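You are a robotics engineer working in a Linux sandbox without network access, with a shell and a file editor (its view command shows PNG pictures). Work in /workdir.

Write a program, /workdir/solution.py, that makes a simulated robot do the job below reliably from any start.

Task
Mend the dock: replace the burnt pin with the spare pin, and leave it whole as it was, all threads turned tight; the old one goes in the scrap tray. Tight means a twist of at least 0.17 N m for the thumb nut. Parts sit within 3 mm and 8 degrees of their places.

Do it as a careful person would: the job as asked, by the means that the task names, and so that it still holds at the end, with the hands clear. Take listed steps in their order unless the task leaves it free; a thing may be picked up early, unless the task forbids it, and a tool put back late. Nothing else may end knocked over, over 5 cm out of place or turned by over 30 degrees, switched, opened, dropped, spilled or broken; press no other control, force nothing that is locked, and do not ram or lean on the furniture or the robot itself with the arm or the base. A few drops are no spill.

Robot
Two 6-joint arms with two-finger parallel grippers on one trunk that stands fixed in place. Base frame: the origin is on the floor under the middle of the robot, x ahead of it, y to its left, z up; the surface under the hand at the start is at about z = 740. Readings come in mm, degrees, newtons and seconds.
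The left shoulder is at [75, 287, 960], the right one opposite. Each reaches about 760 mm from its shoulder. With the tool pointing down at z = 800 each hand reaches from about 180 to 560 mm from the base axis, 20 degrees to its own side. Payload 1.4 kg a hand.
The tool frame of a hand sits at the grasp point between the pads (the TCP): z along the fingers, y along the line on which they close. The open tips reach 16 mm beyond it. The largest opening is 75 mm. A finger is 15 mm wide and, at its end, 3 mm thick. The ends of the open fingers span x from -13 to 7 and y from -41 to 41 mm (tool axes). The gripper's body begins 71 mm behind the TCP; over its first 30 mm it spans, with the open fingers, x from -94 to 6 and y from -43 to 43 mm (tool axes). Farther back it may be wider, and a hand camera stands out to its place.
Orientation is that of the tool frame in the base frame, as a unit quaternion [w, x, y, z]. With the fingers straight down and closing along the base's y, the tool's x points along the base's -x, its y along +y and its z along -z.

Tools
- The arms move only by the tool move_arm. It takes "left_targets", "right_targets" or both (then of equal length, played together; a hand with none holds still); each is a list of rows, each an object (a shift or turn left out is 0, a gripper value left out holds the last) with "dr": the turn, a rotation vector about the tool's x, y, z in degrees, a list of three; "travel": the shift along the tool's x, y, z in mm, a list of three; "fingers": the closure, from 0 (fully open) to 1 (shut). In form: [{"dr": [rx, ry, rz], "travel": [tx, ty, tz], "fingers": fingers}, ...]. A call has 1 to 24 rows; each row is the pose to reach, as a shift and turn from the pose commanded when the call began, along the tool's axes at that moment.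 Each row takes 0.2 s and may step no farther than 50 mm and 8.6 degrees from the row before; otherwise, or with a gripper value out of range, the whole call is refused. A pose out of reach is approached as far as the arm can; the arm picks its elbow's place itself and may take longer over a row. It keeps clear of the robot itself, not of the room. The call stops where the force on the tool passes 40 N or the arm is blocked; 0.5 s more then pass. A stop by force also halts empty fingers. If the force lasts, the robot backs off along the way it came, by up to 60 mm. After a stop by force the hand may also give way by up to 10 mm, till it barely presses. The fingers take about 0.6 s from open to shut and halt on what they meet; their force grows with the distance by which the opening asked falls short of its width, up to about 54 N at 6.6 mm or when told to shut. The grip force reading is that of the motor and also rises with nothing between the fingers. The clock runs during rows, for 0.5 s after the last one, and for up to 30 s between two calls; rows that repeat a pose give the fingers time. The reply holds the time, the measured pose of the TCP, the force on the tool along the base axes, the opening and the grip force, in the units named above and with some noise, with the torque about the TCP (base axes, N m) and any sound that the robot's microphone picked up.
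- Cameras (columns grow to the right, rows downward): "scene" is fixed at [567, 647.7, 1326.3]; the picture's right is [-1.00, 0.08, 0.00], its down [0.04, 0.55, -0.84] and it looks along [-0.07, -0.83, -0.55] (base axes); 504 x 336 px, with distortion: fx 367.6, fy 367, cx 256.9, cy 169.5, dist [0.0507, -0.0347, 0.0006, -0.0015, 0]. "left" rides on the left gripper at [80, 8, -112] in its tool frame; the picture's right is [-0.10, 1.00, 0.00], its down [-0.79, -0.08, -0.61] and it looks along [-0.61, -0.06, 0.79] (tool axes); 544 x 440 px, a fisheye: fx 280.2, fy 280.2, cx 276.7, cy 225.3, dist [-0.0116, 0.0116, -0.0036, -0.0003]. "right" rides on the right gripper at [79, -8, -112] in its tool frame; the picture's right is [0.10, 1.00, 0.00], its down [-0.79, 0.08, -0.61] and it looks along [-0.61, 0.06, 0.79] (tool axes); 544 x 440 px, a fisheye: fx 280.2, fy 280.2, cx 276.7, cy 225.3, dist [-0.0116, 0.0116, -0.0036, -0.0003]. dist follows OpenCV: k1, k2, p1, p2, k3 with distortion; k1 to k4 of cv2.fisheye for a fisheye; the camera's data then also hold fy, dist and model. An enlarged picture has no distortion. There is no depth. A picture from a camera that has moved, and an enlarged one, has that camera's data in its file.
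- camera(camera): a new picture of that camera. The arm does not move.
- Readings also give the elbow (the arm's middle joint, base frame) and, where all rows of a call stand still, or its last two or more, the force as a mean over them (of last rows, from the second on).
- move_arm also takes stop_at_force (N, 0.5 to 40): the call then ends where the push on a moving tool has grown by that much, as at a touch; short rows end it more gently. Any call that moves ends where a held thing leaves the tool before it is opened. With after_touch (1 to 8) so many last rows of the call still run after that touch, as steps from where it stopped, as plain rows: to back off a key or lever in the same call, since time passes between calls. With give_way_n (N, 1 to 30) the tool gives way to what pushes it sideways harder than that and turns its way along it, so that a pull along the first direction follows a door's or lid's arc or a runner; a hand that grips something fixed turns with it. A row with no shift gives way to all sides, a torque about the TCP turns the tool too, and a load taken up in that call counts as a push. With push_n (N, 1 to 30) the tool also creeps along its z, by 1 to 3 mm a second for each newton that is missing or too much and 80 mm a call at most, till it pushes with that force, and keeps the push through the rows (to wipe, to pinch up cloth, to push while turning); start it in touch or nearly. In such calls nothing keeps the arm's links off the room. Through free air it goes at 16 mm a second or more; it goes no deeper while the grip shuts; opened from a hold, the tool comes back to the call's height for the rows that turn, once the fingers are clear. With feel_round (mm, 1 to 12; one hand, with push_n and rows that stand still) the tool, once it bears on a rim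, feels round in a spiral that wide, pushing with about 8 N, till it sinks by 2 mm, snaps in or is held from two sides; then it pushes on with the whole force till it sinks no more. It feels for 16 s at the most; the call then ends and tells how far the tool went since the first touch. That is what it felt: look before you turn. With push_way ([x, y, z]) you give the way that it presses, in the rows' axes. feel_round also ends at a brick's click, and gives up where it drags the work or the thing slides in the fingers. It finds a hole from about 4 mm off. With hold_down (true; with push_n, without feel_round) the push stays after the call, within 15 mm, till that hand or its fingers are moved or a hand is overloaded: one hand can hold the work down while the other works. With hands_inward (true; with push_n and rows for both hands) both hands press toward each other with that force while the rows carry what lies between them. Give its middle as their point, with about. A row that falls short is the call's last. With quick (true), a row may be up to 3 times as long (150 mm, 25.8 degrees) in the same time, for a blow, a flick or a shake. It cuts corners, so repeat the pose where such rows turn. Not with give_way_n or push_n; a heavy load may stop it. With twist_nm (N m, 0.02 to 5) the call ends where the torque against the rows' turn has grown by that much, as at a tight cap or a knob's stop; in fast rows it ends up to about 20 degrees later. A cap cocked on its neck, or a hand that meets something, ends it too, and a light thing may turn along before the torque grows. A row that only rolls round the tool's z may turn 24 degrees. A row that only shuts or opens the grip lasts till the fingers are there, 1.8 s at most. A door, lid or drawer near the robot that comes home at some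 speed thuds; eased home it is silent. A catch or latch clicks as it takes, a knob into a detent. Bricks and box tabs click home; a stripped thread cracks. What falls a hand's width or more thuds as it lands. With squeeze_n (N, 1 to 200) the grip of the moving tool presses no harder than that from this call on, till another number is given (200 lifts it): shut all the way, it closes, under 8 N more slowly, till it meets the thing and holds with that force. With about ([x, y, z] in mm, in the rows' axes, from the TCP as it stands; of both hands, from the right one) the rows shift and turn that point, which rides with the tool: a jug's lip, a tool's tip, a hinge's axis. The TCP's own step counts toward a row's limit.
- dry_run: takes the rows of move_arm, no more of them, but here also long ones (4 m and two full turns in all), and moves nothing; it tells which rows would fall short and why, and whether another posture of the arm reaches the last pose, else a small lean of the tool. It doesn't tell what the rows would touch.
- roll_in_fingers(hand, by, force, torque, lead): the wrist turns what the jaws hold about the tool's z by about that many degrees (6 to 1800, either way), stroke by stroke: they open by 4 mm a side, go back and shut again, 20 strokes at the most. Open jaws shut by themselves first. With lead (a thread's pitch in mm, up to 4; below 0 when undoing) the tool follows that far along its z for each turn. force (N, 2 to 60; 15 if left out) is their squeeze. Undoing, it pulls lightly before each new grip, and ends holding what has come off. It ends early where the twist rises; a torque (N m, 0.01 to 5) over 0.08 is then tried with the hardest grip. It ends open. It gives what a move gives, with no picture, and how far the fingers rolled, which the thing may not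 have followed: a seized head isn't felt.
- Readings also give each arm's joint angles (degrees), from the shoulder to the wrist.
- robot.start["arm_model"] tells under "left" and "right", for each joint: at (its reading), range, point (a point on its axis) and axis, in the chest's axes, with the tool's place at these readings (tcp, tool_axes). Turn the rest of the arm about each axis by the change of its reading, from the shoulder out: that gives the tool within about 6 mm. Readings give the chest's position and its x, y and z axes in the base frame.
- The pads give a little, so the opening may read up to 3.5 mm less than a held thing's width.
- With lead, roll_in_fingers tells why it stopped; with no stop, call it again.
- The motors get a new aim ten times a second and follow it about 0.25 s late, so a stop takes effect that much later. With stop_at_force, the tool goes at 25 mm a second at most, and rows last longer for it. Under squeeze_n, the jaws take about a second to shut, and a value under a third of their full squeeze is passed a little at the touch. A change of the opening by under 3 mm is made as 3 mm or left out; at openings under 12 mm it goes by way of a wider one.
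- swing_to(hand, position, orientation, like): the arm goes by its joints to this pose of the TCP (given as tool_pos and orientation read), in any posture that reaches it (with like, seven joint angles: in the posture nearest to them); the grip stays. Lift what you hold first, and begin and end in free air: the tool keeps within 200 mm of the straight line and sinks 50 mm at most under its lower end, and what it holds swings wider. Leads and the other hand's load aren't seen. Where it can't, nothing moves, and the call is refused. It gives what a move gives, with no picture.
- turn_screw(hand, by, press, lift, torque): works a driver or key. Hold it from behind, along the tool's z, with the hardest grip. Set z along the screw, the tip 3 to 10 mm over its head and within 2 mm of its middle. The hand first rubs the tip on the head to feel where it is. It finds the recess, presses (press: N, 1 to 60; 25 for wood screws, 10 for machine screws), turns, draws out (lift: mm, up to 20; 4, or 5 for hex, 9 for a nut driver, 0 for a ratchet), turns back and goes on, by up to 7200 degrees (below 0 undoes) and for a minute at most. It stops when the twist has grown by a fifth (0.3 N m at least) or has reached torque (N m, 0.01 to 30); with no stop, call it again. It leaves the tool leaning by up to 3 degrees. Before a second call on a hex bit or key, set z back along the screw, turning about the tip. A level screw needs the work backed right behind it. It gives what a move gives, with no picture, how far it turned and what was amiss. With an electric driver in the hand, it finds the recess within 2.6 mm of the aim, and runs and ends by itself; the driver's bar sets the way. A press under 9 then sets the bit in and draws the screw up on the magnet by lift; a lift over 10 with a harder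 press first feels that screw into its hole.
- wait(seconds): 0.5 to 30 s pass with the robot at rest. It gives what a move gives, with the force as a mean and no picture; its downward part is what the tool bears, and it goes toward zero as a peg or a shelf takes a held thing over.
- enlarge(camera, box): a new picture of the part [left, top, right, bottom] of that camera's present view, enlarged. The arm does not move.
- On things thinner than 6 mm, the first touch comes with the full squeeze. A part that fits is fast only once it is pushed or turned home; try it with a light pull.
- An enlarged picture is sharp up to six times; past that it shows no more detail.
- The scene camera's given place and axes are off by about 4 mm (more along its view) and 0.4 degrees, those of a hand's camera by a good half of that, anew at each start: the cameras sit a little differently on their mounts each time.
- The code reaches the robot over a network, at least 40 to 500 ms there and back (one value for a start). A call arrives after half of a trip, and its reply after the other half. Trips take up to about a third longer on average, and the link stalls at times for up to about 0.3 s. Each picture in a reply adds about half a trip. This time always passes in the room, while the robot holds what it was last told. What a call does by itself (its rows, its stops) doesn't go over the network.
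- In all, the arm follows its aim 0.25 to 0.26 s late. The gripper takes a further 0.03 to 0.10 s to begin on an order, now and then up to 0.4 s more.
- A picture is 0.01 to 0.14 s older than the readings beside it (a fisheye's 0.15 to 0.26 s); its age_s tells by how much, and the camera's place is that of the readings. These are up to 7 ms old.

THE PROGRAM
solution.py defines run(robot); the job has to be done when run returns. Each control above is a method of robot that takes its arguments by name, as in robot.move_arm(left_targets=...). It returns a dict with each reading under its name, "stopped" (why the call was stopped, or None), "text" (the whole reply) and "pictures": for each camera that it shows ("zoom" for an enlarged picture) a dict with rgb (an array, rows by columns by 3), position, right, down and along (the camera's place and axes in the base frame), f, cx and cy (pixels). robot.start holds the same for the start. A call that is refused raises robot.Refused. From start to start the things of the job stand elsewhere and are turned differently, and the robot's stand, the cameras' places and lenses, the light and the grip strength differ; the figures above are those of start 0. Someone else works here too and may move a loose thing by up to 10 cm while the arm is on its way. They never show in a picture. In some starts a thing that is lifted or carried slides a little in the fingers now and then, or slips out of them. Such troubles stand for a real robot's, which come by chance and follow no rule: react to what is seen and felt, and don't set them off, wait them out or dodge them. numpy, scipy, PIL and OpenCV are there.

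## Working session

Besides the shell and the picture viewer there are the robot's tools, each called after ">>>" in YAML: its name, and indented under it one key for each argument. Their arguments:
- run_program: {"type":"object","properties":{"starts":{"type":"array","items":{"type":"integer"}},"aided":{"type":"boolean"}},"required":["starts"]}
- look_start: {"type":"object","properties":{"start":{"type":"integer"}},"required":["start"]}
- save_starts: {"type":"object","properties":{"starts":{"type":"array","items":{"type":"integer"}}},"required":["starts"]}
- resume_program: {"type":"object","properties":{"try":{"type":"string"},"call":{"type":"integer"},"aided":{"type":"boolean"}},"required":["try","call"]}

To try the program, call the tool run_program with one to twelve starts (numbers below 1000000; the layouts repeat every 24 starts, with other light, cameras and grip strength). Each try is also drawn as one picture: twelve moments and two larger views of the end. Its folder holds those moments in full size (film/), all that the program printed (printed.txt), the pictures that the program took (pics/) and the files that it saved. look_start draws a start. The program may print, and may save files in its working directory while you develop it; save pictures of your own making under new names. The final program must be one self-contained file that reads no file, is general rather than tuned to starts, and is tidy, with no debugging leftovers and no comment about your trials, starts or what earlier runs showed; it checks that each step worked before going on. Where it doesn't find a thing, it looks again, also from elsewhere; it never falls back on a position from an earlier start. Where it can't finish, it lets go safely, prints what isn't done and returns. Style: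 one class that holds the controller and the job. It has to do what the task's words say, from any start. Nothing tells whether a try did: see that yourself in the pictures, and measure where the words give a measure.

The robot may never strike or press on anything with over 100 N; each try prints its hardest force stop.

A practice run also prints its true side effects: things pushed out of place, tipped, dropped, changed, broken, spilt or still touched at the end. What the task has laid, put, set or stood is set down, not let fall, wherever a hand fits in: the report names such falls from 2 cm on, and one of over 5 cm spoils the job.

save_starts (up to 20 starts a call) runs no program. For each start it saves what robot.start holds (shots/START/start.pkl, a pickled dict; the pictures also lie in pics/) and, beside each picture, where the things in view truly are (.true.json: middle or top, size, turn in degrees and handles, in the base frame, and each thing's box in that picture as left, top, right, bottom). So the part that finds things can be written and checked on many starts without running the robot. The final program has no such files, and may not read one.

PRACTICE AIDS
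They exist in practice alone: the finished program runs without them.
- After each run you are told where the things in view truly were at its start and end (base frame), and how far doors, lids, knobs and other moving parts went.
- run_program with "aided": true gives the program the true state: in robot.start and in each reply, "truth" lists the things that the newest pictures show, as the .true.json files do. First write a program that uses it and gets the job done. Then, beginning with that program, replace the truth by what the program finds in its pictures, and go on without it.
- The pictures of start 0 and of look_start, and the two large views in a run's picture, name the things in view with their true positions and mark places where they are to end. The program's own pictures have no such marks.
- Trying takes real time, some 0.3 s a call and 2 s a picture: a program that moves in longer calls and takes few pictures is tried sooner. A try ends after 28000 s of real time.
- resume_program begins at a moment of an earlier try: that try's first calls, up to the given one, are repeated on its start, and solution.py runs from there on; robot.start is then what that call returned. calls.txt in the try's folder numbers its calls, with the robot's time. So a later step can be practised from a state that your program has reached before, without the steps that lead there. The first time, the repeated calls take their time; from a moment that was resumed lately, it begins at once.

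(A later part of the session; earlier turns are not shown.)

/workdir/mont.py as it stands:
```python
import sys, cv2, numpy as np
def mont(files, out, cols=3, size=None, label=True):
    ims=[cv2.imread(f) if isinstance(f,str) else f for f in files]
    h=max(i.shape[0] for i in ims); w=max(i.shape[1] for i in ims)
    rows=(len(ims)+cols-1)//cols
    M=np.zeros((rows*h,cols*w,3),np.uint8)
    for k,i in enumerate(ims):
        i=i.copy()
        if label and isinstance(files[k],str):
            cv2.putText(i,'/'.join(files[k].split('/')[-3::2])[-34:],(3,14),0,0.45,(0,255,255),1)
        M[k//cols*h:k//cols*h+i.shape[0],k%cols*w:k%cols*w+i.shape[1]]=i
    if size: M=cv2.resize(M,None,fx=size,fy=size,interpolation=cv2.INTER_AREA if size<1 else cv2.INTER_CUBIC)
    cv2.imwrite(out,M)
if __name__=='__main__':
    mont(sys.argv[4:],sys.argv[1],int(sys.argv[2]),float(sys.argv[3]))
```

View /tmp/a.png

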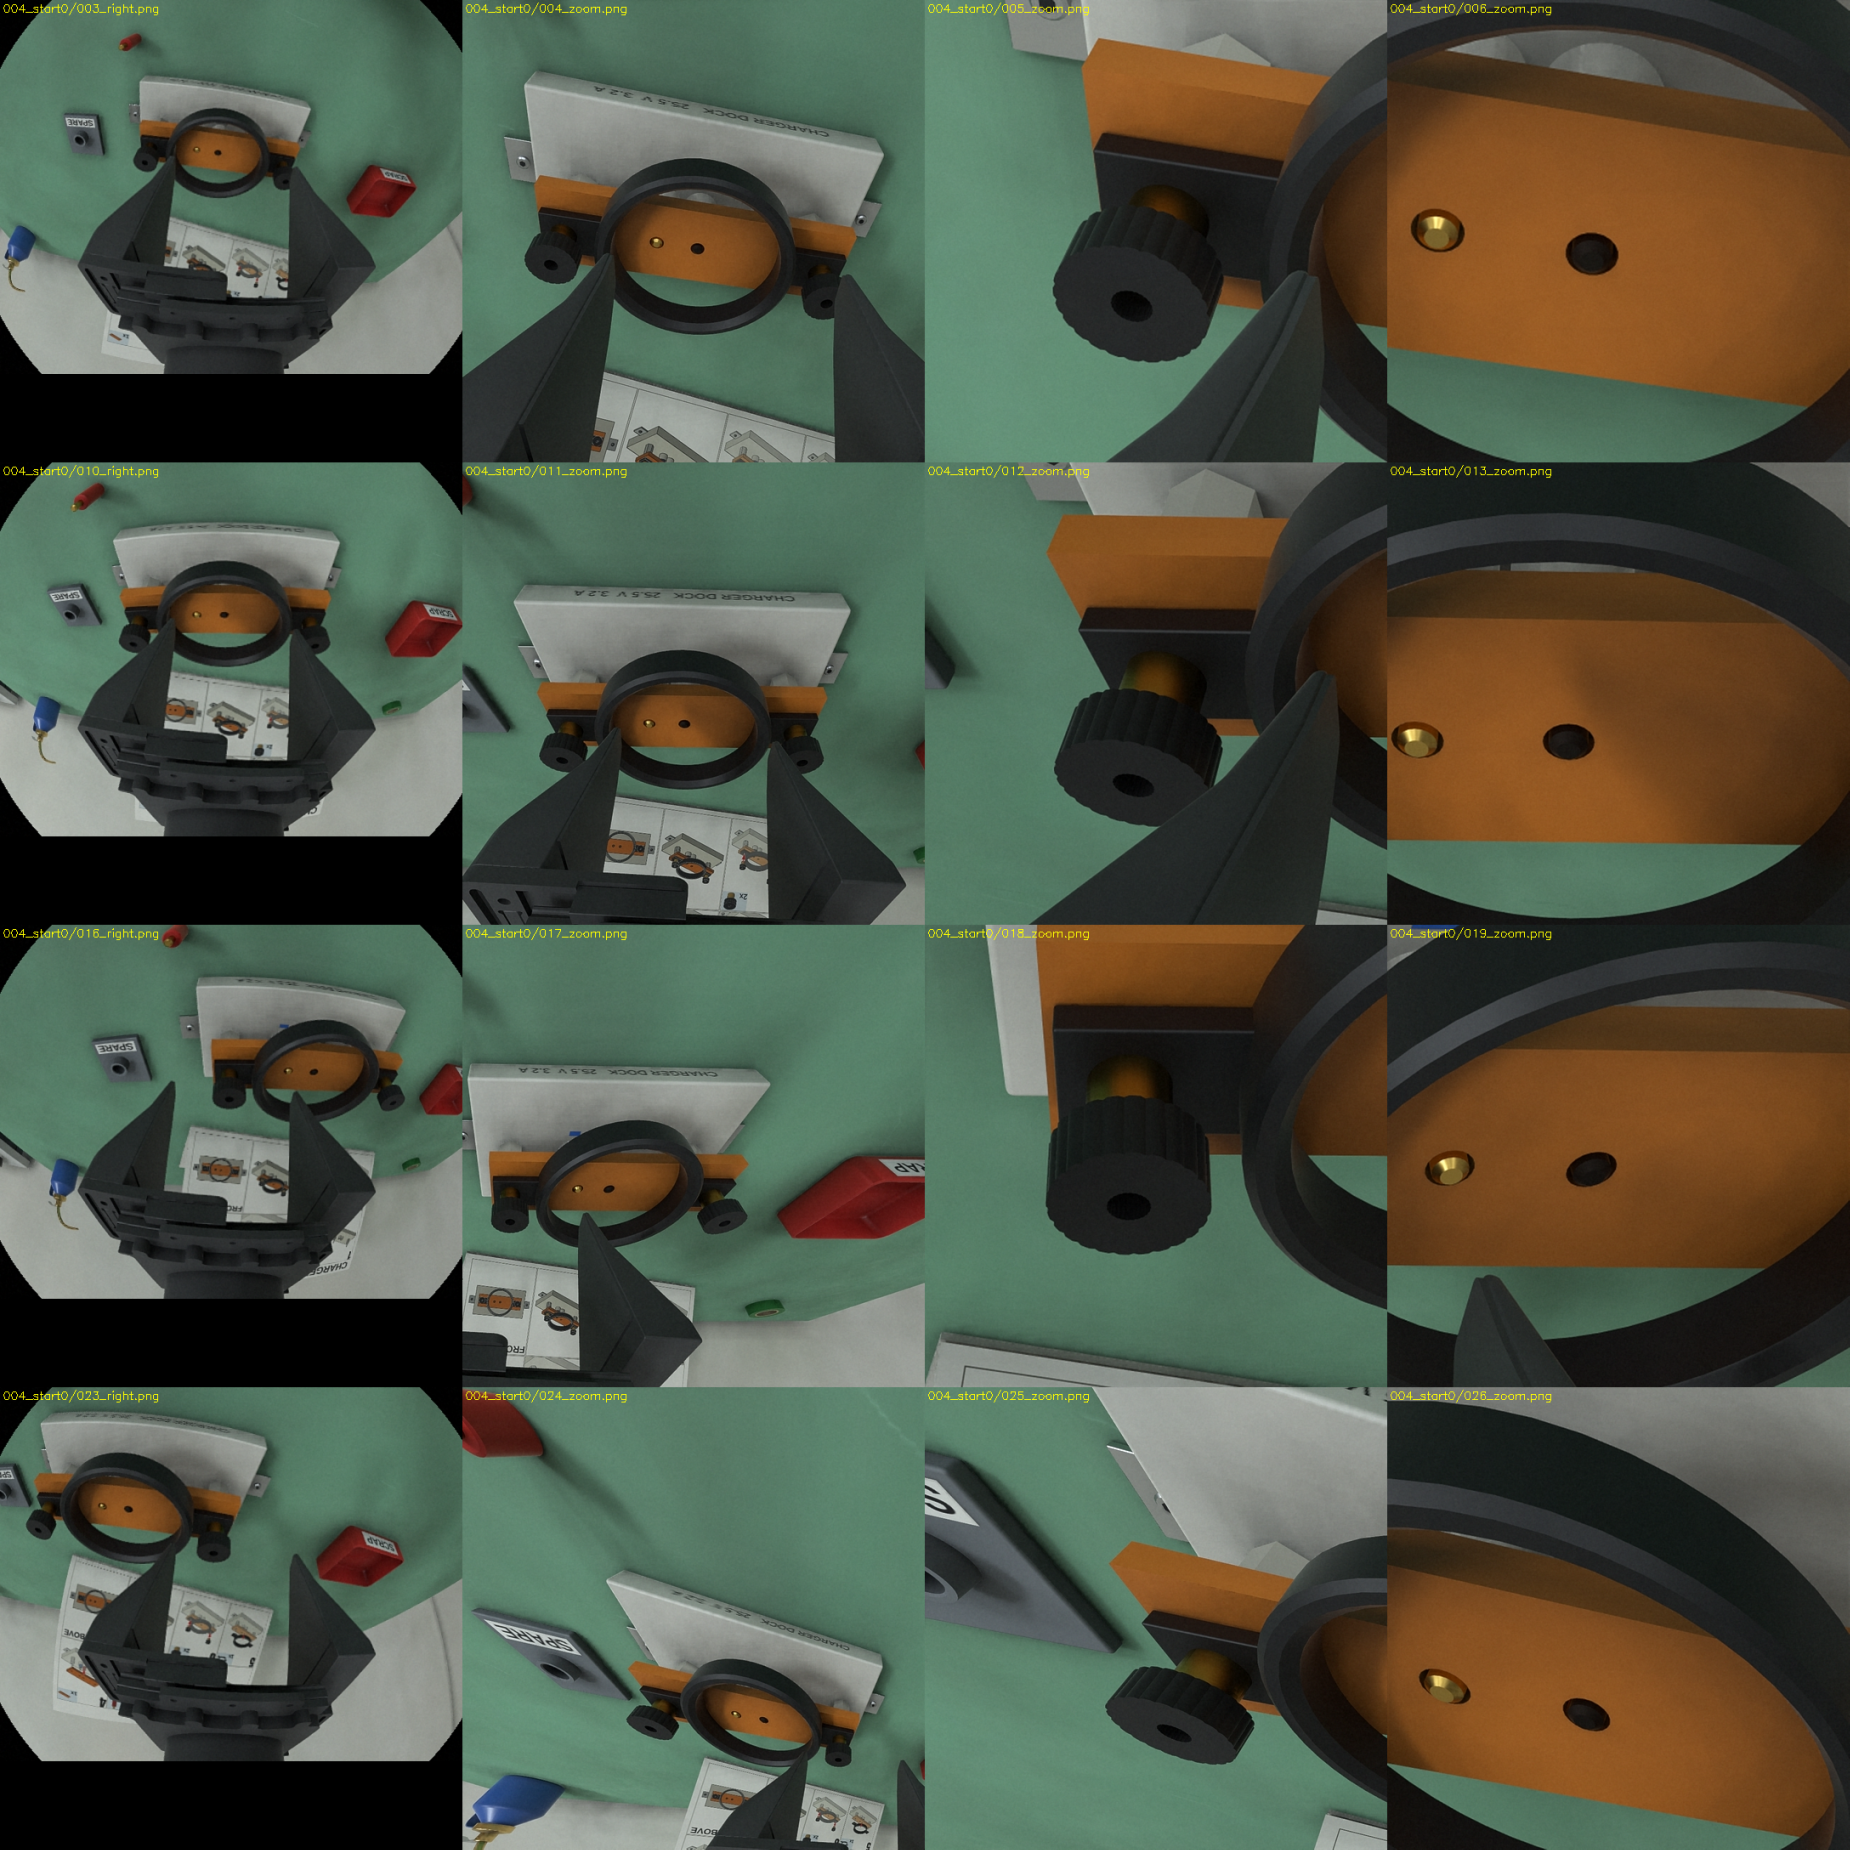

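View /tmp/b.png

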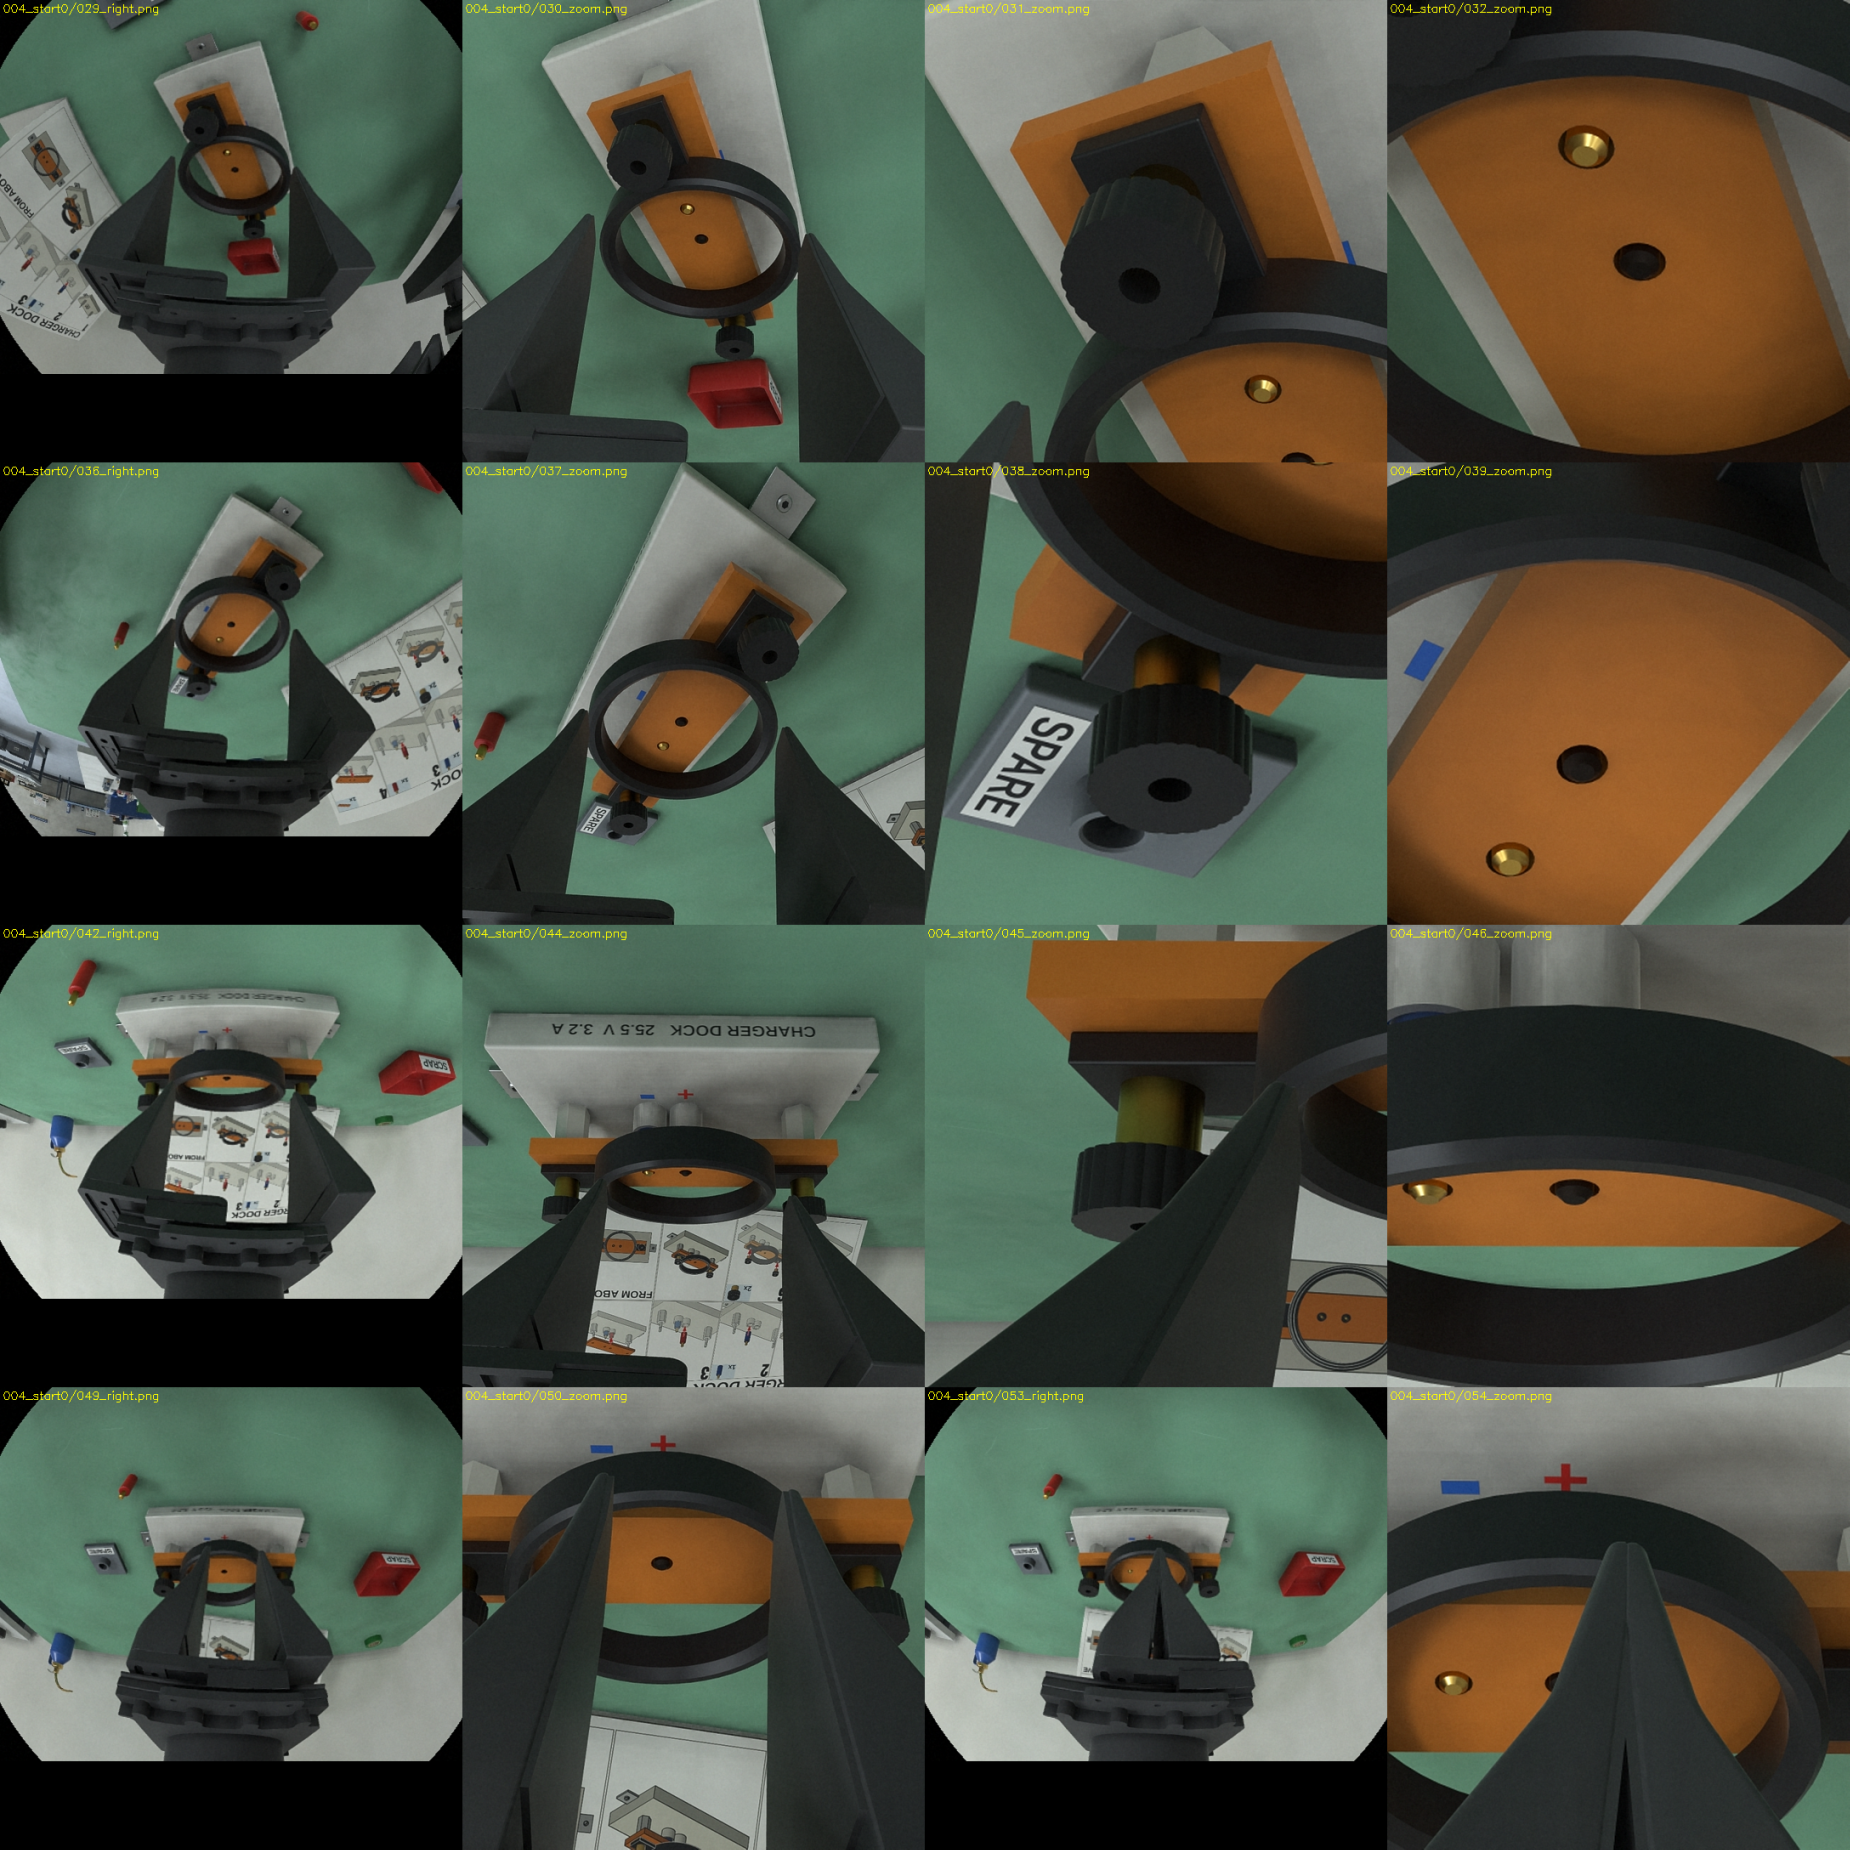

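```bash
cd /workdir/dev
cat > t2.py <<'EOF'
import pickle,numpy as np,cv2
np.set_printoptions(precision=2,suppress=True,linewidth=200)
for s in range(12):
    d=pickle.load(open(f'../shots/{s}/start.pkl','rb'))
    for c in ('right','scene'):
        im=d['pictures'][c]['rgb'].astype(np.float32); L=np.log(cv2.GaussianBlur(im,(0,0),1)+8)
        a=L[...,0]-L[...,1]; b=L[...,1]-L[...,2]; v=im.mean(2)
        mat=(a<-0.15)&(b>0.05)&(v>50); org=(a>0.3)&(b>0.5); red=(a>0.7)&(b<0.35); lig=(np.abs(a)<0.12)&(v>110); dk=(v<55)&(v>15)&(np.abs(a)<0.2)
        f=lambda m:(np.array([np.median(a[m]),np.median(b[m]),np.median(v[m])]) if m.sum()>5 else None)
        noise=np.median(np.abs(im-cv2.GaussianBlur(im,(0,0),1.5))[mat])
        print(s,c,'mat',f(mat),'org',f(org),'red',f(red),'lig',f(lig),'dk',f(dk),'n %.1f'%noise)
EOF
python3 t2.py
```

```text
0 right mat [ -0.33   0.18 108.67] org [ 0.46  0.75 88.67] red [ 1.13  0.09 49.33] lig [ -0.03   0.04 168.  ] dk [-0.05 -0.   45.  ] n 1.0
0 scene mat [-0.27  0.18 97.33] org [ 0.4   0.55 56.33] red [ 0.95  0.08 35.33] lig [ -0.     0.04 177.67] dk [-0.03  0.06 30.33] n 1.6
1 right mat [-0.32  0.2  90.  ] org [ 0.48  0.79 71.  ] red [ 1.14  0.11 37.33] lig [ -0.02   0.06 148.67] dk [-0.04  0.01 39.67] n 1.0
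1 scene mat [-0.28  0.24 83.33] org [ 0.46  0.63 79.  ] red [ 1.03  0.13 40.33] lig [  0.     0.1  161.67] dk [-0.01  0.11 33.33] n 1.0
2 right mat [ -0.3    0.21 104.67] org [ 0.49  0.8  85.67] red [ 1.16  0.14 43.  ] lig [  0.     0.08 158.67] dk [-0.02  0.03 43.33] n 1.5
2 scene mat [ -0.33   0.19 106.67] org [ 0.47  0.72 86.33] red [ 1.09  0.09 44.33] lig [ -0.02   0.04 154.33] dk [-0.04 -0.01 40.33] n 0.8
3 right mat [-0.37  0.14 89.33] org [ 0.41  0.65 55.  ] red [ 1.14  0.05 42.  ] lig [ -0.06   0.   137.33] dk [-0.09 -0.06 37.33] n 1.4
3 scene mat [-0.31  0.17 80.67] org [ 0.44  0.62 59.33] red [ 0.99  0.05 40.33] lig [ -0.02   0.03 153.33] dk [-0.05  0.01 34.  ] n 1.4
4 right mat [-0.33  0.19 99.67] org [ 0.47  0.77 77.33] red [ 1.11  0.11 43.  ] lig [ -0.02   0.05 158.  ] dk [-0.04 -0.   43.67] n 0.6
4 scene mat [-0.31  0.21 95.33] org [ 0.47  0.71 75.5 ] red [ 1.15  0.12 39.67] lig [ -0.     0.06 145.67] dk [-0.03  0.01 42.  ] n 0.5
5 right mat [ -0.31   0.16 120.33] org [ 0.47  0.67 72.33] red [ 1.17  0.08 57.33] lig [ -0.01   0.02 173.33] dk [-0.03 -0.02 42.  ] n 0.7
5 scene mat [ -0.33   0.18 102.67] org [ 0.47  0.71 73.33] red [ 1.19  0.08 57.  ] lig [ -0.02   0.04 168.67] dk [-0.04 -0.01 41.67] n 1.3
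6 right mat [-0.28  0.21 99.33] org [ 0.52  0.79 78.67] red [ 1.16  0.14 44.33] lig [  0.02   0.07 154.33] dk [ 0.01  0.02 41.33] n 1.1
6 scene mat [-0.37  0.17 91.67] org [ 0.43  0.73 80.67] red [ 1.09  0.08 42.  ] lig [ -0.06   0.02 157.33] dk [-0.09 -0.03 38.67] n 1.1
7 right mat [-0.37  0.15 88.67] org [ 0.43  0.74 67.  ] red [ 1.13  0.06 38.33] lig [ -0.07   0.02 144.33] dk [-0.09 -0.04 34.33] n 0.5
7 scene mat [-0.31  0.17 79.  ] org [ 0.45  0.56 78.  ] red [ 0.97  0.04 34.67] lig [ -0.02   0.04 148.33] dk [-0.04  0.03 30.  ] n 1.4
8 right mat [-0.3   0.23 88.67] org [ 0.49  0.8  68.67] red [ 1.16  0.17 33.33] lig [  0.     0.09 150.  ] dk [-0.02  0.05 39.  ] n 0.7
8 scene mat [ -0.32   0.24 102.  ] org [ 0.47  0.73 83.5 ] red [ 1.07  0.15 44.33] lig [ -0.01   0.1  151.33] dk [-0.03  0.04 39.67] n 1.4
9 right mat [ -0.35   0.19 100.  ] org [ 0.45  0.77 76.67] red [ 1.07  0.13 40.  ] lig [ -0.04   0.05 156.33] dk [-0.06 -0.   42.33] n 0.5
9 scene mat [-0.31  0.2  85.33] org [ 0.49  0.76 68.17] red [ 1.15  0.11 42.  ] lig [ -0.     0.06 142.67] dk [-0.03  0.02 37.33] n 1.2
10 right mat [ -0.24   0.24 110.67] org [ 0.55  0.82 87.33] red [ 1.16  0.15 51.  ] lig [  0.06   0.1  173.67] dk [ 0.05  0.06 45.33] n 0.4
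10 scene mat [ -0.27   0.24 104.67] org [ 0.52  0.75 91.33] red [ 1.17  0.15 51.67] lig [  0.03   0.08 172.33] dk [ 0.01  0.03 45.  ] n 0.7
11 right mat [ -0.33   0.16 125.67] org [  0.46   0.73 103.33] red [ 1.12  0.07 57.33] lig [ -0.03   0.02 199.  ] dk [-0.06 -0.02 46.67] n 0.5
11 scene mat [-0.31  0.16 84.  ] org [ 0.45  0.6  72.83] red [ 1.01  0.05 36.  ] lig [ -0.02   0.02 158.  ] dk [-0.04  0.02 33.67] n 1.0
```

```bash
cd /workdir/dev; cat > geo.py <<'EOF'
import cv2
import numpy as np
from scipy.spatial import ConvexHull
from scipy.spatial.transform import Rotation

# ---------------------------------------------------------------- poses

UP = np.array([0.0, 0.0, 1.0])
DOWN = np.diag([-1.0, 1.0, -1.0])
FAR = 1e6


def unit(v):
    v = np.asarray(v, float)
    return v / (np.linalg.norm(v, axis=-1, keepdims=True) + 1e-12)


def turn(vector):
    return Rotation.from_rotvec(np.array(vector, float), degrees=True).as_matrix()


def turn_of(matrix):
    return Rotation.from_matrix(np.array(matrix)).as_rotvec(degrees=True)


def pose(rotation=None, position=(0, 0, 0)):
    result = np.eye(4)
    if rotation is not None:
        result[:3, :3] = rotation
    result[:3, 3] = position
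    return result


def shift(x=0.0, y=0.0, z=0.0):
    return pose(None, (x, y, z))


def flat(x, y, z, yaw=0.0):
    return pose(turn((0, 0, yaw)), (x, y, z))


def twist(six):
    return pose(turn(six[3:]), six[:3])


def twist_of(transform):
    return np.r_[transform[:3, 3], turn_of(transform[:3, :3])]


def inv(transform):
    return pose(transform[:3, :3].T, -transform[:3, :3].T @ transform[:3, 3])


def apply(transform, points):
    return np.asarray(points, float) @ transform[:3, :3].T + transform[:3, 3]


def aim(heading, lean=0.0):
    """Tool rotation: fingers down, their tips leaning towards the heading."""
    return turn((0, 0, heading)) @ turn((0, -lean, 0)) @ DOWN


def bearing(vector):
    return float(np.degrees(np.arctan2(vector[1], vector[0])))


def wrap(angle, period=360.0):
    return (angle + period / 2) % period - period / 2


def tilt_of(transform):
    return float(np.degrees(np.arccos(np.clip(transform[2, 2], -1, 1))))


# ---------------------------------------------------------------- solids

MAT, PALE, ORANGE, DARK, RED, BRASS, OTHER = range(7)


class Hull:
    """A convex solid of one colour, given by its corners."""

    def __init__(self, corners, colour):
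        self.colour = colour
        corners = np.array(corners, float)
        hull = ConvexHull(corners)
        self.planes = hull.equations[np.unique(hull.equations.round(4), axis=0, return_index=True)[1]]
        corners = corners[hull.vertices]
        on = np.abs(corners @ self.planes[:, :3].T + self.planes[:, 3]) < 1e-2
        self.lines = [(corners[i], corners[j]) for i in range(len(corners)) for j in range(i)
                      if (on[i] & on[j]).sum() >= 2]
        self.centre = corners.mean(0)
        self.radius = np.linalg.norm(corners - self.centre, axis=1).max()

    def hit(self, eye, rays):
        slope = rays @ self.planes[:, :3].T
        reach = -(self.planes[:, :3] @ eye + self.planes[:, 3]) / np.where(np.abs(slope) < 1e-12, 1e-12, slope)
        enter = np.where(slope < 0, reach, -FAR).max(1)
        leave = np.where(slope >= 0, reach, FAR).min(1)
        return np.where((enter < leave) & (enter > 0), enter, FAR)

    def outline(self, eye, step):
        return line_samples(self.lines, step)


class Lathe:
    """A solid of revolution about an upright axis, given by its closed (radius, height) profile."""

    def __init__(self, profile, colour, at=(0.0, 0.0)):
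        self.colour = colour
        self.profile = np.array(profile, float)
        self.at = np.array([at[0], at[1], 0.0])
        low, high = self.profile[:, 1].min(), self.profile[:, 1].max()
        self.centre = self.at + UP * (low + high) / 2
        self.radius = np.hypot(self.profile[:, 0].max(), (high - low) / 2)
        self.sides = [(a, b) for a, b in zip(self.profile, np.roll(self.profile, -1, 0)) if a[0] + b[0] > 0]

    def hit(self, eye, rays):
        eye = eye - self.at
        best = np.full(len(rays), FAR)
        across = rays[:, 0] ** 2 + rays[:, 1] ** 2
        along = rays[:, :2] @ eye[:2]
        rise = np.where(np.abs(rays[:, 2]) < 1e-9, 1e-9, rays[:, 2])
        for (r0, z0), (r1, z1) in self.sides:
            if abs(z1 - z0) < 1e-9:
                reach = (z0 - eye[2]) / rise
                square = eye[:2] @ eye[:2] + reach * (2 * along + reach * across)
                good = (reach > 0) & (square >= min(r0, r1) ** 2) & (square <= max(r0, r1) ** 2)
                best = np.where(good & (reach < best), reach, best)
                continue
            slope = (r1 - r0) / (z1 - z0)
            base = r0 + slope * (eye[2] - z0)
            a = across - (slope * rise) ** 2
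            a = np.where(np.abs(a) < 1e-12, 1e-12, a)
            b = along - base * slope * rise
            disc = b * b - a * (eye[:2] @ eye[:2] - base * base)
            for sign in (-1, 1):
                reach = (-b + sign * np.sqrt(np.maximum(disc, 0))) / a
                height = eye[2] + reach * rise
                good = (disc > 0) & (reach > 0) & (height >= min(z0, z1)) & (height <= max(z0, z1))
                best = np.where(good & (reach < best), reach, best)
        return best

    def outline(self, eye, step):
        eye = eye - self.at
        lines = []
        for (r0, z0), (r1, z1) in self.sides:
            if abs(z1 - z0) > 1e-9:
                cosine = (r0 + (r1 - r0) / (z1 - z0) * (eye[2] - z0)) / (np.hypot(eye[0], eye[1]) + 1e-9)
                for sign in (-1, 1) if abs(cosine) < 1 else ():
                    angle = np.arctan2(eye[1], eye[0]) + sign * np.arccos(cosine)
                    out = np.array([np.cos(angle), np.sin(angle), 0.0])
                    lines.append((out * r0 + UP * z0, out * r1 + UP * z1))
        points, tangents = ([part] for part in line_samples(lines, step))
        for radius, height in self.profile[self.profile[:, 0] > 0]:
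            angle = np.linspace(0, 2 * np.pi, max(8, int(2 * np.pi * radius / step)), endpoint=False)
            points.append(np.c_[radius * np.cos(angle), radius * np.sin(angle), np.full(len(angle), height)])
            tangents.append(np.c_[-np.sin(angle), np.cos(angle), np.zeros(len(angle))])
        return np.vstack(points) + self.at, np.vstack(tangents)


def line_samples(lines, step):
    points, tangents = [np.zeros((0, 3))], [np.zeros((0, 3))]
    for start, end in lines:
        count = int(np.linalg.norm(end - start) / step + 0.3)
        points.append(start + np.outer((np.arange(count) + 0.5) / max(count, 1), end - start))
        tangents.append(np.tile(unit(end - start), (count, 1)))
    return np.vstack(points), np.vstack(tangents)


def block(xs, ys, zs, colour, bevel=0.0):
    corners = []
    for keep in range(3) if bevel else (0,):
        cut = [0.0 if axis == keep else bevel for axis in range(3)]
        spans = [(low + c, high - c) for (low, high), c in zip((xs, ys, zs), cut)]
        corners += [(x, y, z) for x in spans[0] for y in spans[1] for z in spans[2]]
    return Hull(corners, colour)


def cast(bodies, rays):
    """Distance and colour of what rays from the origin meet first; bodies are (solids, pose) pairs."""
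    depth, colour = np.full(len(rays), FAR), np.full(len(rays), MAT)
    for solids, placed in bodies:
        eye, local = inv(placed)[:3, 3], rays @ placed[:3, :3]
        for solid in solids:
            offset = solid.centre - eye
            near = np.flatnonzero(offset @ offset - (local @ offset) ** 2 < solid.radius ** 2 + 1e-3)
            if len(near):
                reach = solid.hit(eye, local[near])
                closer = reach < depth[near]
                depth[near[closer]], colour[near[closer]] = reach[closer], solid.colour
    return depth, colour


# ---------------------------------------------------------------- pictures

def ramp(value, zero, one):
    return np.clip((value - zero) / (one - zero), 0, 1)


class Picture:
    """A picture with its lens, and for each pixel how well it fits each of the colours."""

    def __init__(self, data, parent=None):
        self.rgb = np.asarray(data["rgb"]).astype(np.float32)
        self.height, self.width = self.rgb.shape[:2]
        self.model, self.dist = data.get("model"), data.get("dist")
        self.focal = np.array([data["f"], data.get("fy", data["f"])], float)
        self.centre = np.array([data["cx"], data["cy"]], float)
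        axes = np.array([data["right"], data["down"], data["along"]], float).T
        self.given = pose(Rotation.from_matrix(axes).as_matrix(), data["position"])
        self.axes = parent.given[:3, :3].T @ self.given[:3, :3] if parent else np.eye(3)
        smooth = cv2.GaussianBlur(self.rgb, (0, 0), 0.7)
        logs = np.log(smooth + 8)
        warm, yellow, bright = logs[..., 0] - logs[..., 1], logs[..., 1] - logs[..., 2], smooth.mean(2)
        if parent:
            self.cast = parent.cast
        else:
            mat = (warm < -0.17) & (yellow > 0.05) & (bright > 45)
            self.cast = ((np.median(warm[mat]) + 0.30, np.median(yellow[mat]) - 0.14, np.median(bright[mat]))
                         if mat.sum() > 2000 else (0.0, 0.04, 100.0))
        warm, yellow, bright = warm - self.cast[0], yellow - self.cast[1], bright / self.cast[2]
        green = ramp(warm, -0.12, -0.2)
        grey = (1 - green) * ramp(warm, 0.3, 0.18)
        self.colours = np.stack([
            green * ramp(bright, 0.2, 0.35),
            grey * ramp(bright, 0.55, 0.8),
            ramp(warm, 0.18, 0.32) * ramp(yellow, 0.25, 0.42) * ramp(bright, 0.25, 0.4),
            np.maximum(grey * ramp(bright, 0.85, 0.6), ramp(bright, 0.33, 0.25) * ramp(warm, 0.45, 0.3)),
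            ramp(warm, 0.35, 0.6) * ramp(yellow, 0.42, 0.28),
            ramp(yellow, 0.2, 0.4) * ramp(warm, 0.7, 0.5),
            np.full(warm.shape, 0.5)]).astype(np.float32)

    def project(self, points):
        """Pixels of points given in the frame of the camera that took the picture (or its parent)."""
        x, y, z = np.moveaxis(np.asarray(points, float) @ self.axes, -1, 0)
        if self.model == "fisheye":
            out = np.hypot(x, y) + 1e-9
            angle = np.minimum(np.arctan2(out, z), 1.5)
            scale = angle * np.polyval([*self.dist[::-1], 1], angle ** 2) / out
            x, y = x * scale, y * scale
        else:
            x, y = x / np.maximum(z, 1e-3), y / np.maximum(z, 1e-3)
            if self.model == "radial":
                k1, k2, p1, p2, k3 = self.dist
                square = np.minimum(x * x + y * y, 1.2)
                gain = np.polyval([k3, k2, k1, 1], square)
                x, y = (x * gain + 2 * p1 * x * y + p2 * (square + 2 * x * x),
                        y * gain + 2 * p2 * x * y + p1 * (square + 2 * y * y))
        return np.stack([x, y], -1) * self.focal + self.centre

    def rays(self, pixels):
        wanted = (np.asarray(pixels, float) - self.centre) / self.focal
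        guess = wanted.copy()
        for _ in range(8):
            size = np.linalg.norm(guess, axis=-1, keepdims=True) + 1e-9
            if self.model == "fisheye":
                rays = np.concatenate([guess / size * np.sin(size), np.cos(size)], -1)
            else:
                rays = unit(np.concatenate([guess, np.ones_like(size)], -1))
            rays = rays @ self.axes.T
            guess = guess + wanted - (self.project(rays) - self.centre) / self.focal
        return rays

    def inside(self, pixels, margin=0):
        good = ((pixels >= margin) & (pixels <= np.array([self.width, self.height]) - 1 - margin)).all(-1)
        if self.model == "fisheye":
            good &= np.linalg.norm(pixels - self.centre, axis=-1) < 1.07 * self.focal[0] - margin
        return good

    def fits(self, colour, pixels):
        column = np.clip(np.rint(pixels[..., 0]), 0, self.width - 1).astype(int)
        row = np.clip(np.rint(pixels[..., 1]), 0, self.height - 1).astype(int)
        return self.colours[colour, row, column]


# ---------------------------------------------------------------- fitting solids to pictures

class Edges:
    """The borders between two colours that some solids should show in a picture, as points on the solids."""

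    def __init__(self, picture, solids, placed, others, spacing=5.0):
        self.picture = picture
        eye = inv(placed)[:3, 3]
        found = [solid.outline(eye, spacing * np.linalg.norm(solid.centre - eye) / picture.focal[0])
                 for solid in solids if solid.colour != OTHER]
        points, tangents = (np.vstack(part) for part in zip(*found))
        seen = apply(placed, points)
        keep = picture.inside(picture.project(seen), 6)
        points, tangents, seen = points[keep], tangents[keep], seen[keep]
        distance = np.linalg.norm(seen, axis=1)
        across = unit(np.cross(seen, tangents @ placed[:3, :3].T)) * distance[:, None] / picture.focal[0]
        rays = unit(np.concatenate([seen + across * pixels for pixels in (-3.0, -0.05, 0.05, 3.0)]))
        depth, colour = (part.reshape(4, -1) for part in cast([(solids, placed)] + others, rays))
        keep = ((np.abs(depth[1:3].min(0) - distance) < 1.0 + 0.002 * distance) & (colour[1] != colour[2])
                & (colour[0] == colour[1]) & (colour[2] == colour[3]) & (colour != OTHER).all(0))
        self.points, self.across = points[keep], across[keep] @ placed[:3, :3]
        self.before, self.after = colour[1, keep], colour[2, keep]

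    def pixels(self, placed):
        at = self.picture.project(apply(placed, self.points))
        return at, unit(self.picture.project(apply(placed, self.points + self.across)) - at)

    def score(self, placings, gap=2.5):
        """For each pose, the share of the edges that have their two colours on their two sides."""
        placings = np.asarray(placings)
        if not len(self.points):
            return np.zeros(len(placings))
        total = 1.0
        for side, colour in ((-gap, self.before), (gap, self.after)):
            seen = (self.points + side * self.across) @ placings[:, :3, :3].transpose(0, 2, 1)
            total = total * self.picture.fits(colour, self.picture.project(seen + placings[:, None, :3, 3]))
        return total.mean(1)

    def measure(self, placed, reach):
        """How far across each edge the picture shows it (pixels), and how sure that is."""
        picture = self.picture
        at, normal = self.pixels(placed)
        steps = np.arange(-reach - 4, reach + 4.1, 0.5)
        line = at[:, None] + normal[:, None] * steps[None, :, None]
        before, after = picture.fits(self.before[:, None], line), picture.fits(self.after[:, None], line)
        along = normal[:, None, ::-1] * (1, -1)
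        rgb = sum(cv2.remap(picture.rgb, (line + along * k).astype(np.float32), None, cv2.INTER_LINEAR,
                            borderMode=cv2.BORDER_REPLICATE) for k in (-1.2, 0, 1.2)) / 3
        size = len(steps) - 16
        match = (sum(before[:, k:k + size] for k in (2, 4)) * sum(after[:, k:k + size] for k in (12, 14))) / 4
        change = rgb[:, 12:12 + size] - rgb[:, 4:4 + size]
        slope = ((rgb[:, 9:9 + size] - rgb[:, 7:7 + size]) * unit(change)).sum(2)
        merit = match * np.sqrt(np.maximum(slope, 0)) * np.exp(-0.5 * (steps[8:-8] / (reach + 1)) ** 2)
        rows, best = np.arange(len(at)), merit.argmax(1)
        window = best[:, None] + np.arange(4, 14)
        rise = np.diff((rgb[rows[:, None], window - 1] * unit(change[rows, best])[:, None]).sum(2), axis=1)
        rise = np.maximum(rise - 0.3 * rise.max(1, keepdims=True), 0) + 1e-6
        offset = steps[best + 8] + (rise * (np.arange(9) - 4.5)).sum(1) / rise.sum(1) * 0.5
        sure = ramp(match[rows, best], 0.15, 0.6) * ramp(slope[rows, best], 1.5, 6.0)
        return offset, sure * picture.inside(at + normal * offset[:, None], 4)

    def slopes(self, placed):
        at, normal = self.pixels(placed)
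        moved = [self.picture.project(apply(placed @ twist(0.01 * row), self.points)) for row in np.eye(6)]
        return np.stack([((m - at) * normal).sum(1) * 100 for m in moved], 1)


class Fit:
    """The pose of some solids in the camera's frame, refined on pictures from a guess with a spread."""

    def __init__(self, pictures, solids, guess, spread, others=(), start=None, reaches=(10, 6, 3, 2)):
        self.pose = guess if start is None else start
        prior = np.diag(np.asarray(spread, float) ** -2) if np.ndim(spread) == 1 else spread
        self.share, self.count, self.information = 0.0, 0, prior
        for reach in reaches:
            self.edges = [Edges(picture, solids, self.pose, list(others)) for picture in pictures]
            self.edges = [edges for edges in self.edges if len(edges.points)]
            if not self.edges:
                break
            offset, sure = np.hstack([edges.measure(self.pose, reach) for edges in self.edges])
            slopes = np.vstack([edges.slopes(self.pose) for edges in self.edges])
            away, step = twist_of(inv(guess) @ self.pose), np.zeros(6)
            for width in np.geomspace(reach + 1.0, max(0.7, reach / 5), 6):
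                weight = sure / (1 + ((offset - slopes @ step) / width) ** 2) ** 2
                self.information = prior + (slopes.T * weight) @ slopes
                step = np.linalg.solve(self.information, (slopes.T * weight) @ offset - prior @ away)
            self.pose = self.pose @ twist(step)
            self.miss = offset - slopes @ step
            self.sure = sure
            agree = (np.abs(self.miss) < 1.2) & (sure > 0.3)
            self.share, self.count = float(agree.mean()), int(agree.sum())

    def doubt(self):
        """Spread of the result along and about the solids' own axes (mm, degrees)."""
        return np.sqrt(np.diag(np.linalg.inv(self.information)))
EOF
cat > dv.py <<'EOF'
from geo import *
import pickle
np.set_printoptions(precision=2,suppress=True,linewidth=170)
def looks(path):
    out=[]
    for s in pickle.load(open(path,'rb')):
        if 'box' in s: out[-1].append(Picture(s,out[-1][0]))
        else: out.append([Picture(s)])
        out[-1][-1].data=s
    return out
def tool(p,h=None):
    r=p.data['read']; h=h or p.data['cam']; w,x,y,z=r[h+'_orientation']
    return pose(Rotation.from_quat([x,y,z,w]).as_matrix(),r[h+'_tool_pos'])
def draw(p,bodies,k=2,wire=True,gain=1.0,im=None):
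    if im is None:
        im=cv2.resize(np.clip(255*(p.rgb[...,::-1]/255)**gain,0,255).astype(np.uint8),None,fx=k,fy=k,interpolation=cv2.INTER_CUBIC)
    for solids,T in bodies:
        eye=inv(T)[:3,3]
        for s in solids:
            P,_=s.outline(eye,3*np.linalg.norm(s.centre-eye)/p.focal[0]); X=apply(T,P)
            d,_=cast(bodies,unit(X)); v=d>np.linalg.norm(X,axis=1)-1
            for u in p.project(X[v]):
                if p.inside(u): cv2.circle(im,tuple(np.rint((u+.5)*k-.5).astype(int)),0,(255,255,0),-1)
    return im
def drawfit(p,f,k=2,im=None,gain=1.0):
    if im is None: im=cv2.resize(np.clip(255*(p.rgb[...,::-1]/255)**gain,0,255).astype(np.uint8),None,fx=k,fy=k,interpolation=cv2.INTER_CUBIC)
    for e in f.edges:
        if e.picture is not p: continue
        at,n=e.pixels(f.pose); o,s=e.measure(f.pose,3)
        for a,nn,oo,ss in zip(at,n,o,s):
            A=tuple(np.rint((a+.5)*k-.5).astype(int)); B=tuple(np.rint((a+nn*oo*5+.5)*k-.5).astype(int))
            if ss>.3: cv2.line(im,A,B,(255,255,0),1)
            cv2.circle(im,A,1,(0,255,0) if ss>.3 and abs(oo)<1.2 else (255,0,255),-1)
    return im
import sys; sys.path.insert(0,'/workdir')
from mont import mont
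EOF
cat > t3.py <<'EOF'
from dv import *
L=looks('../runs/004_start0/shots.pkl')
BR=[block((-24,24),(-86,86),(54,64),ORANGE)]
RING=[Lathe([(46,64),(54,64),(54,83),(46,83)],DARK)]+[block((-13,13),s,(64,70),DARK) for s in ((-84,-50),(50,84))]
BASE=[block((-55,55),(-95,95),(0,22),PALE)]
NUT=[x for y in (-72,72) for x in (Lathe([(0,83),(12.5,83),(12.5,95),(0,95)],DARK,(0,y)),Lathe([(0,70),(7,70),(7,83),(0,83)],BRASS,(0,y)))]
D=shift(500,-150,740)
ims=[]
for l in L[:7]:
    p=l[0]; G=inv(p.given)@D
    e=Edges(p,BR+RING+NUT,G,[(BASE,G)])
    H=[pose(turn((a,b,c)))@G for a in np.arange(-8,8.1,.8) for b in np.arange(-8,8.1,.8) for c in (-3,0,3)]
    S=H[e.score(H,4).argmax()]
    f=Fit([p],BR+RING+NUT,G,[20]*3+[6]*3,[(BASE,S)],start=S)
    f=Fit(l,BR+RING+NUT,G,[20]*3+[6]*3,[(BASE,f.pose)],start=f.pose)
    C=D@inv(f.pose); M=inv(tool(p))@p.given
    print(f.share,f.count,twist_of(inv(tool(p))@C@inv(M)),f.doubt(),twist_of(M))
    ims.append(draw(l[1],[(BR+RING+NUT+BASE,f.pose)],1))
mont([ims[i] for i in (0,1,3,4,5,6)],'/tmp/a.png',3)
EOF
time python3 t3.py
```

```text
0.6138211382113821 906 [ 0.79  6.96 -0.93 -0.61 -3.38  4.49] [0.08 0.05 0.06 0.05 0.05 0.04] [  79.95   -8.89 -111.29  -30.58  -27.74   80.99]
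0.5733070348454964 872 [ 1.26  7.62 -3.44 -1.32 -3.35  4.27] [0.07 0.04 0.04 0.03 0.04 0.04] [  80.15   -8.61 -111.36  -30.58  -27.77   80.96]
0.6219255094869993 885 [ 0.22  5.44 -4.03 -0.67 -3.48  4.28] [0.08 0.04 0.05 0.03 0.04 0.04] [  80.06   -8.57 -111.33  -30.66  -27.7    81.05]
0.6470019342359767 669 [ 0.22  8.49 -4.24 -0.68 -3.29  4.4 ] [0.12 0.07 0.07 0.04 0.05 0.04] [  80.32   -8.86 -111.29  -30.62  -27.85   80.95]
0.602496714848883 917 [-2.03  5.16 -1.33  3.08 -2.34  3.68] [0.05 0.08 0.06 0.03 0.04 0.02] [  80.78   -7.85 -111.61  -30.68  -27.89   81.  ]
0.35790219702338766 505 [ 0.81  3.81 -7.11 -3.65  1.41  5.23] [0.09 0.15 0.11 0.06 0.06 0.03] [  78.86   -8.26 -111.2   -30.67  -27.65   81.14]
0.4894387447193724 811 [-1.09  7.66 -8.08 -1.36 -3.14  4.85] [0.09 0.04 0.04 0.02 0.02 0.05] [  79.85   -8.83 -111.12  -30.65  -27.92   81.08]
real	0m5.137s
user	0m4.304s
sys	0m0.870s
```

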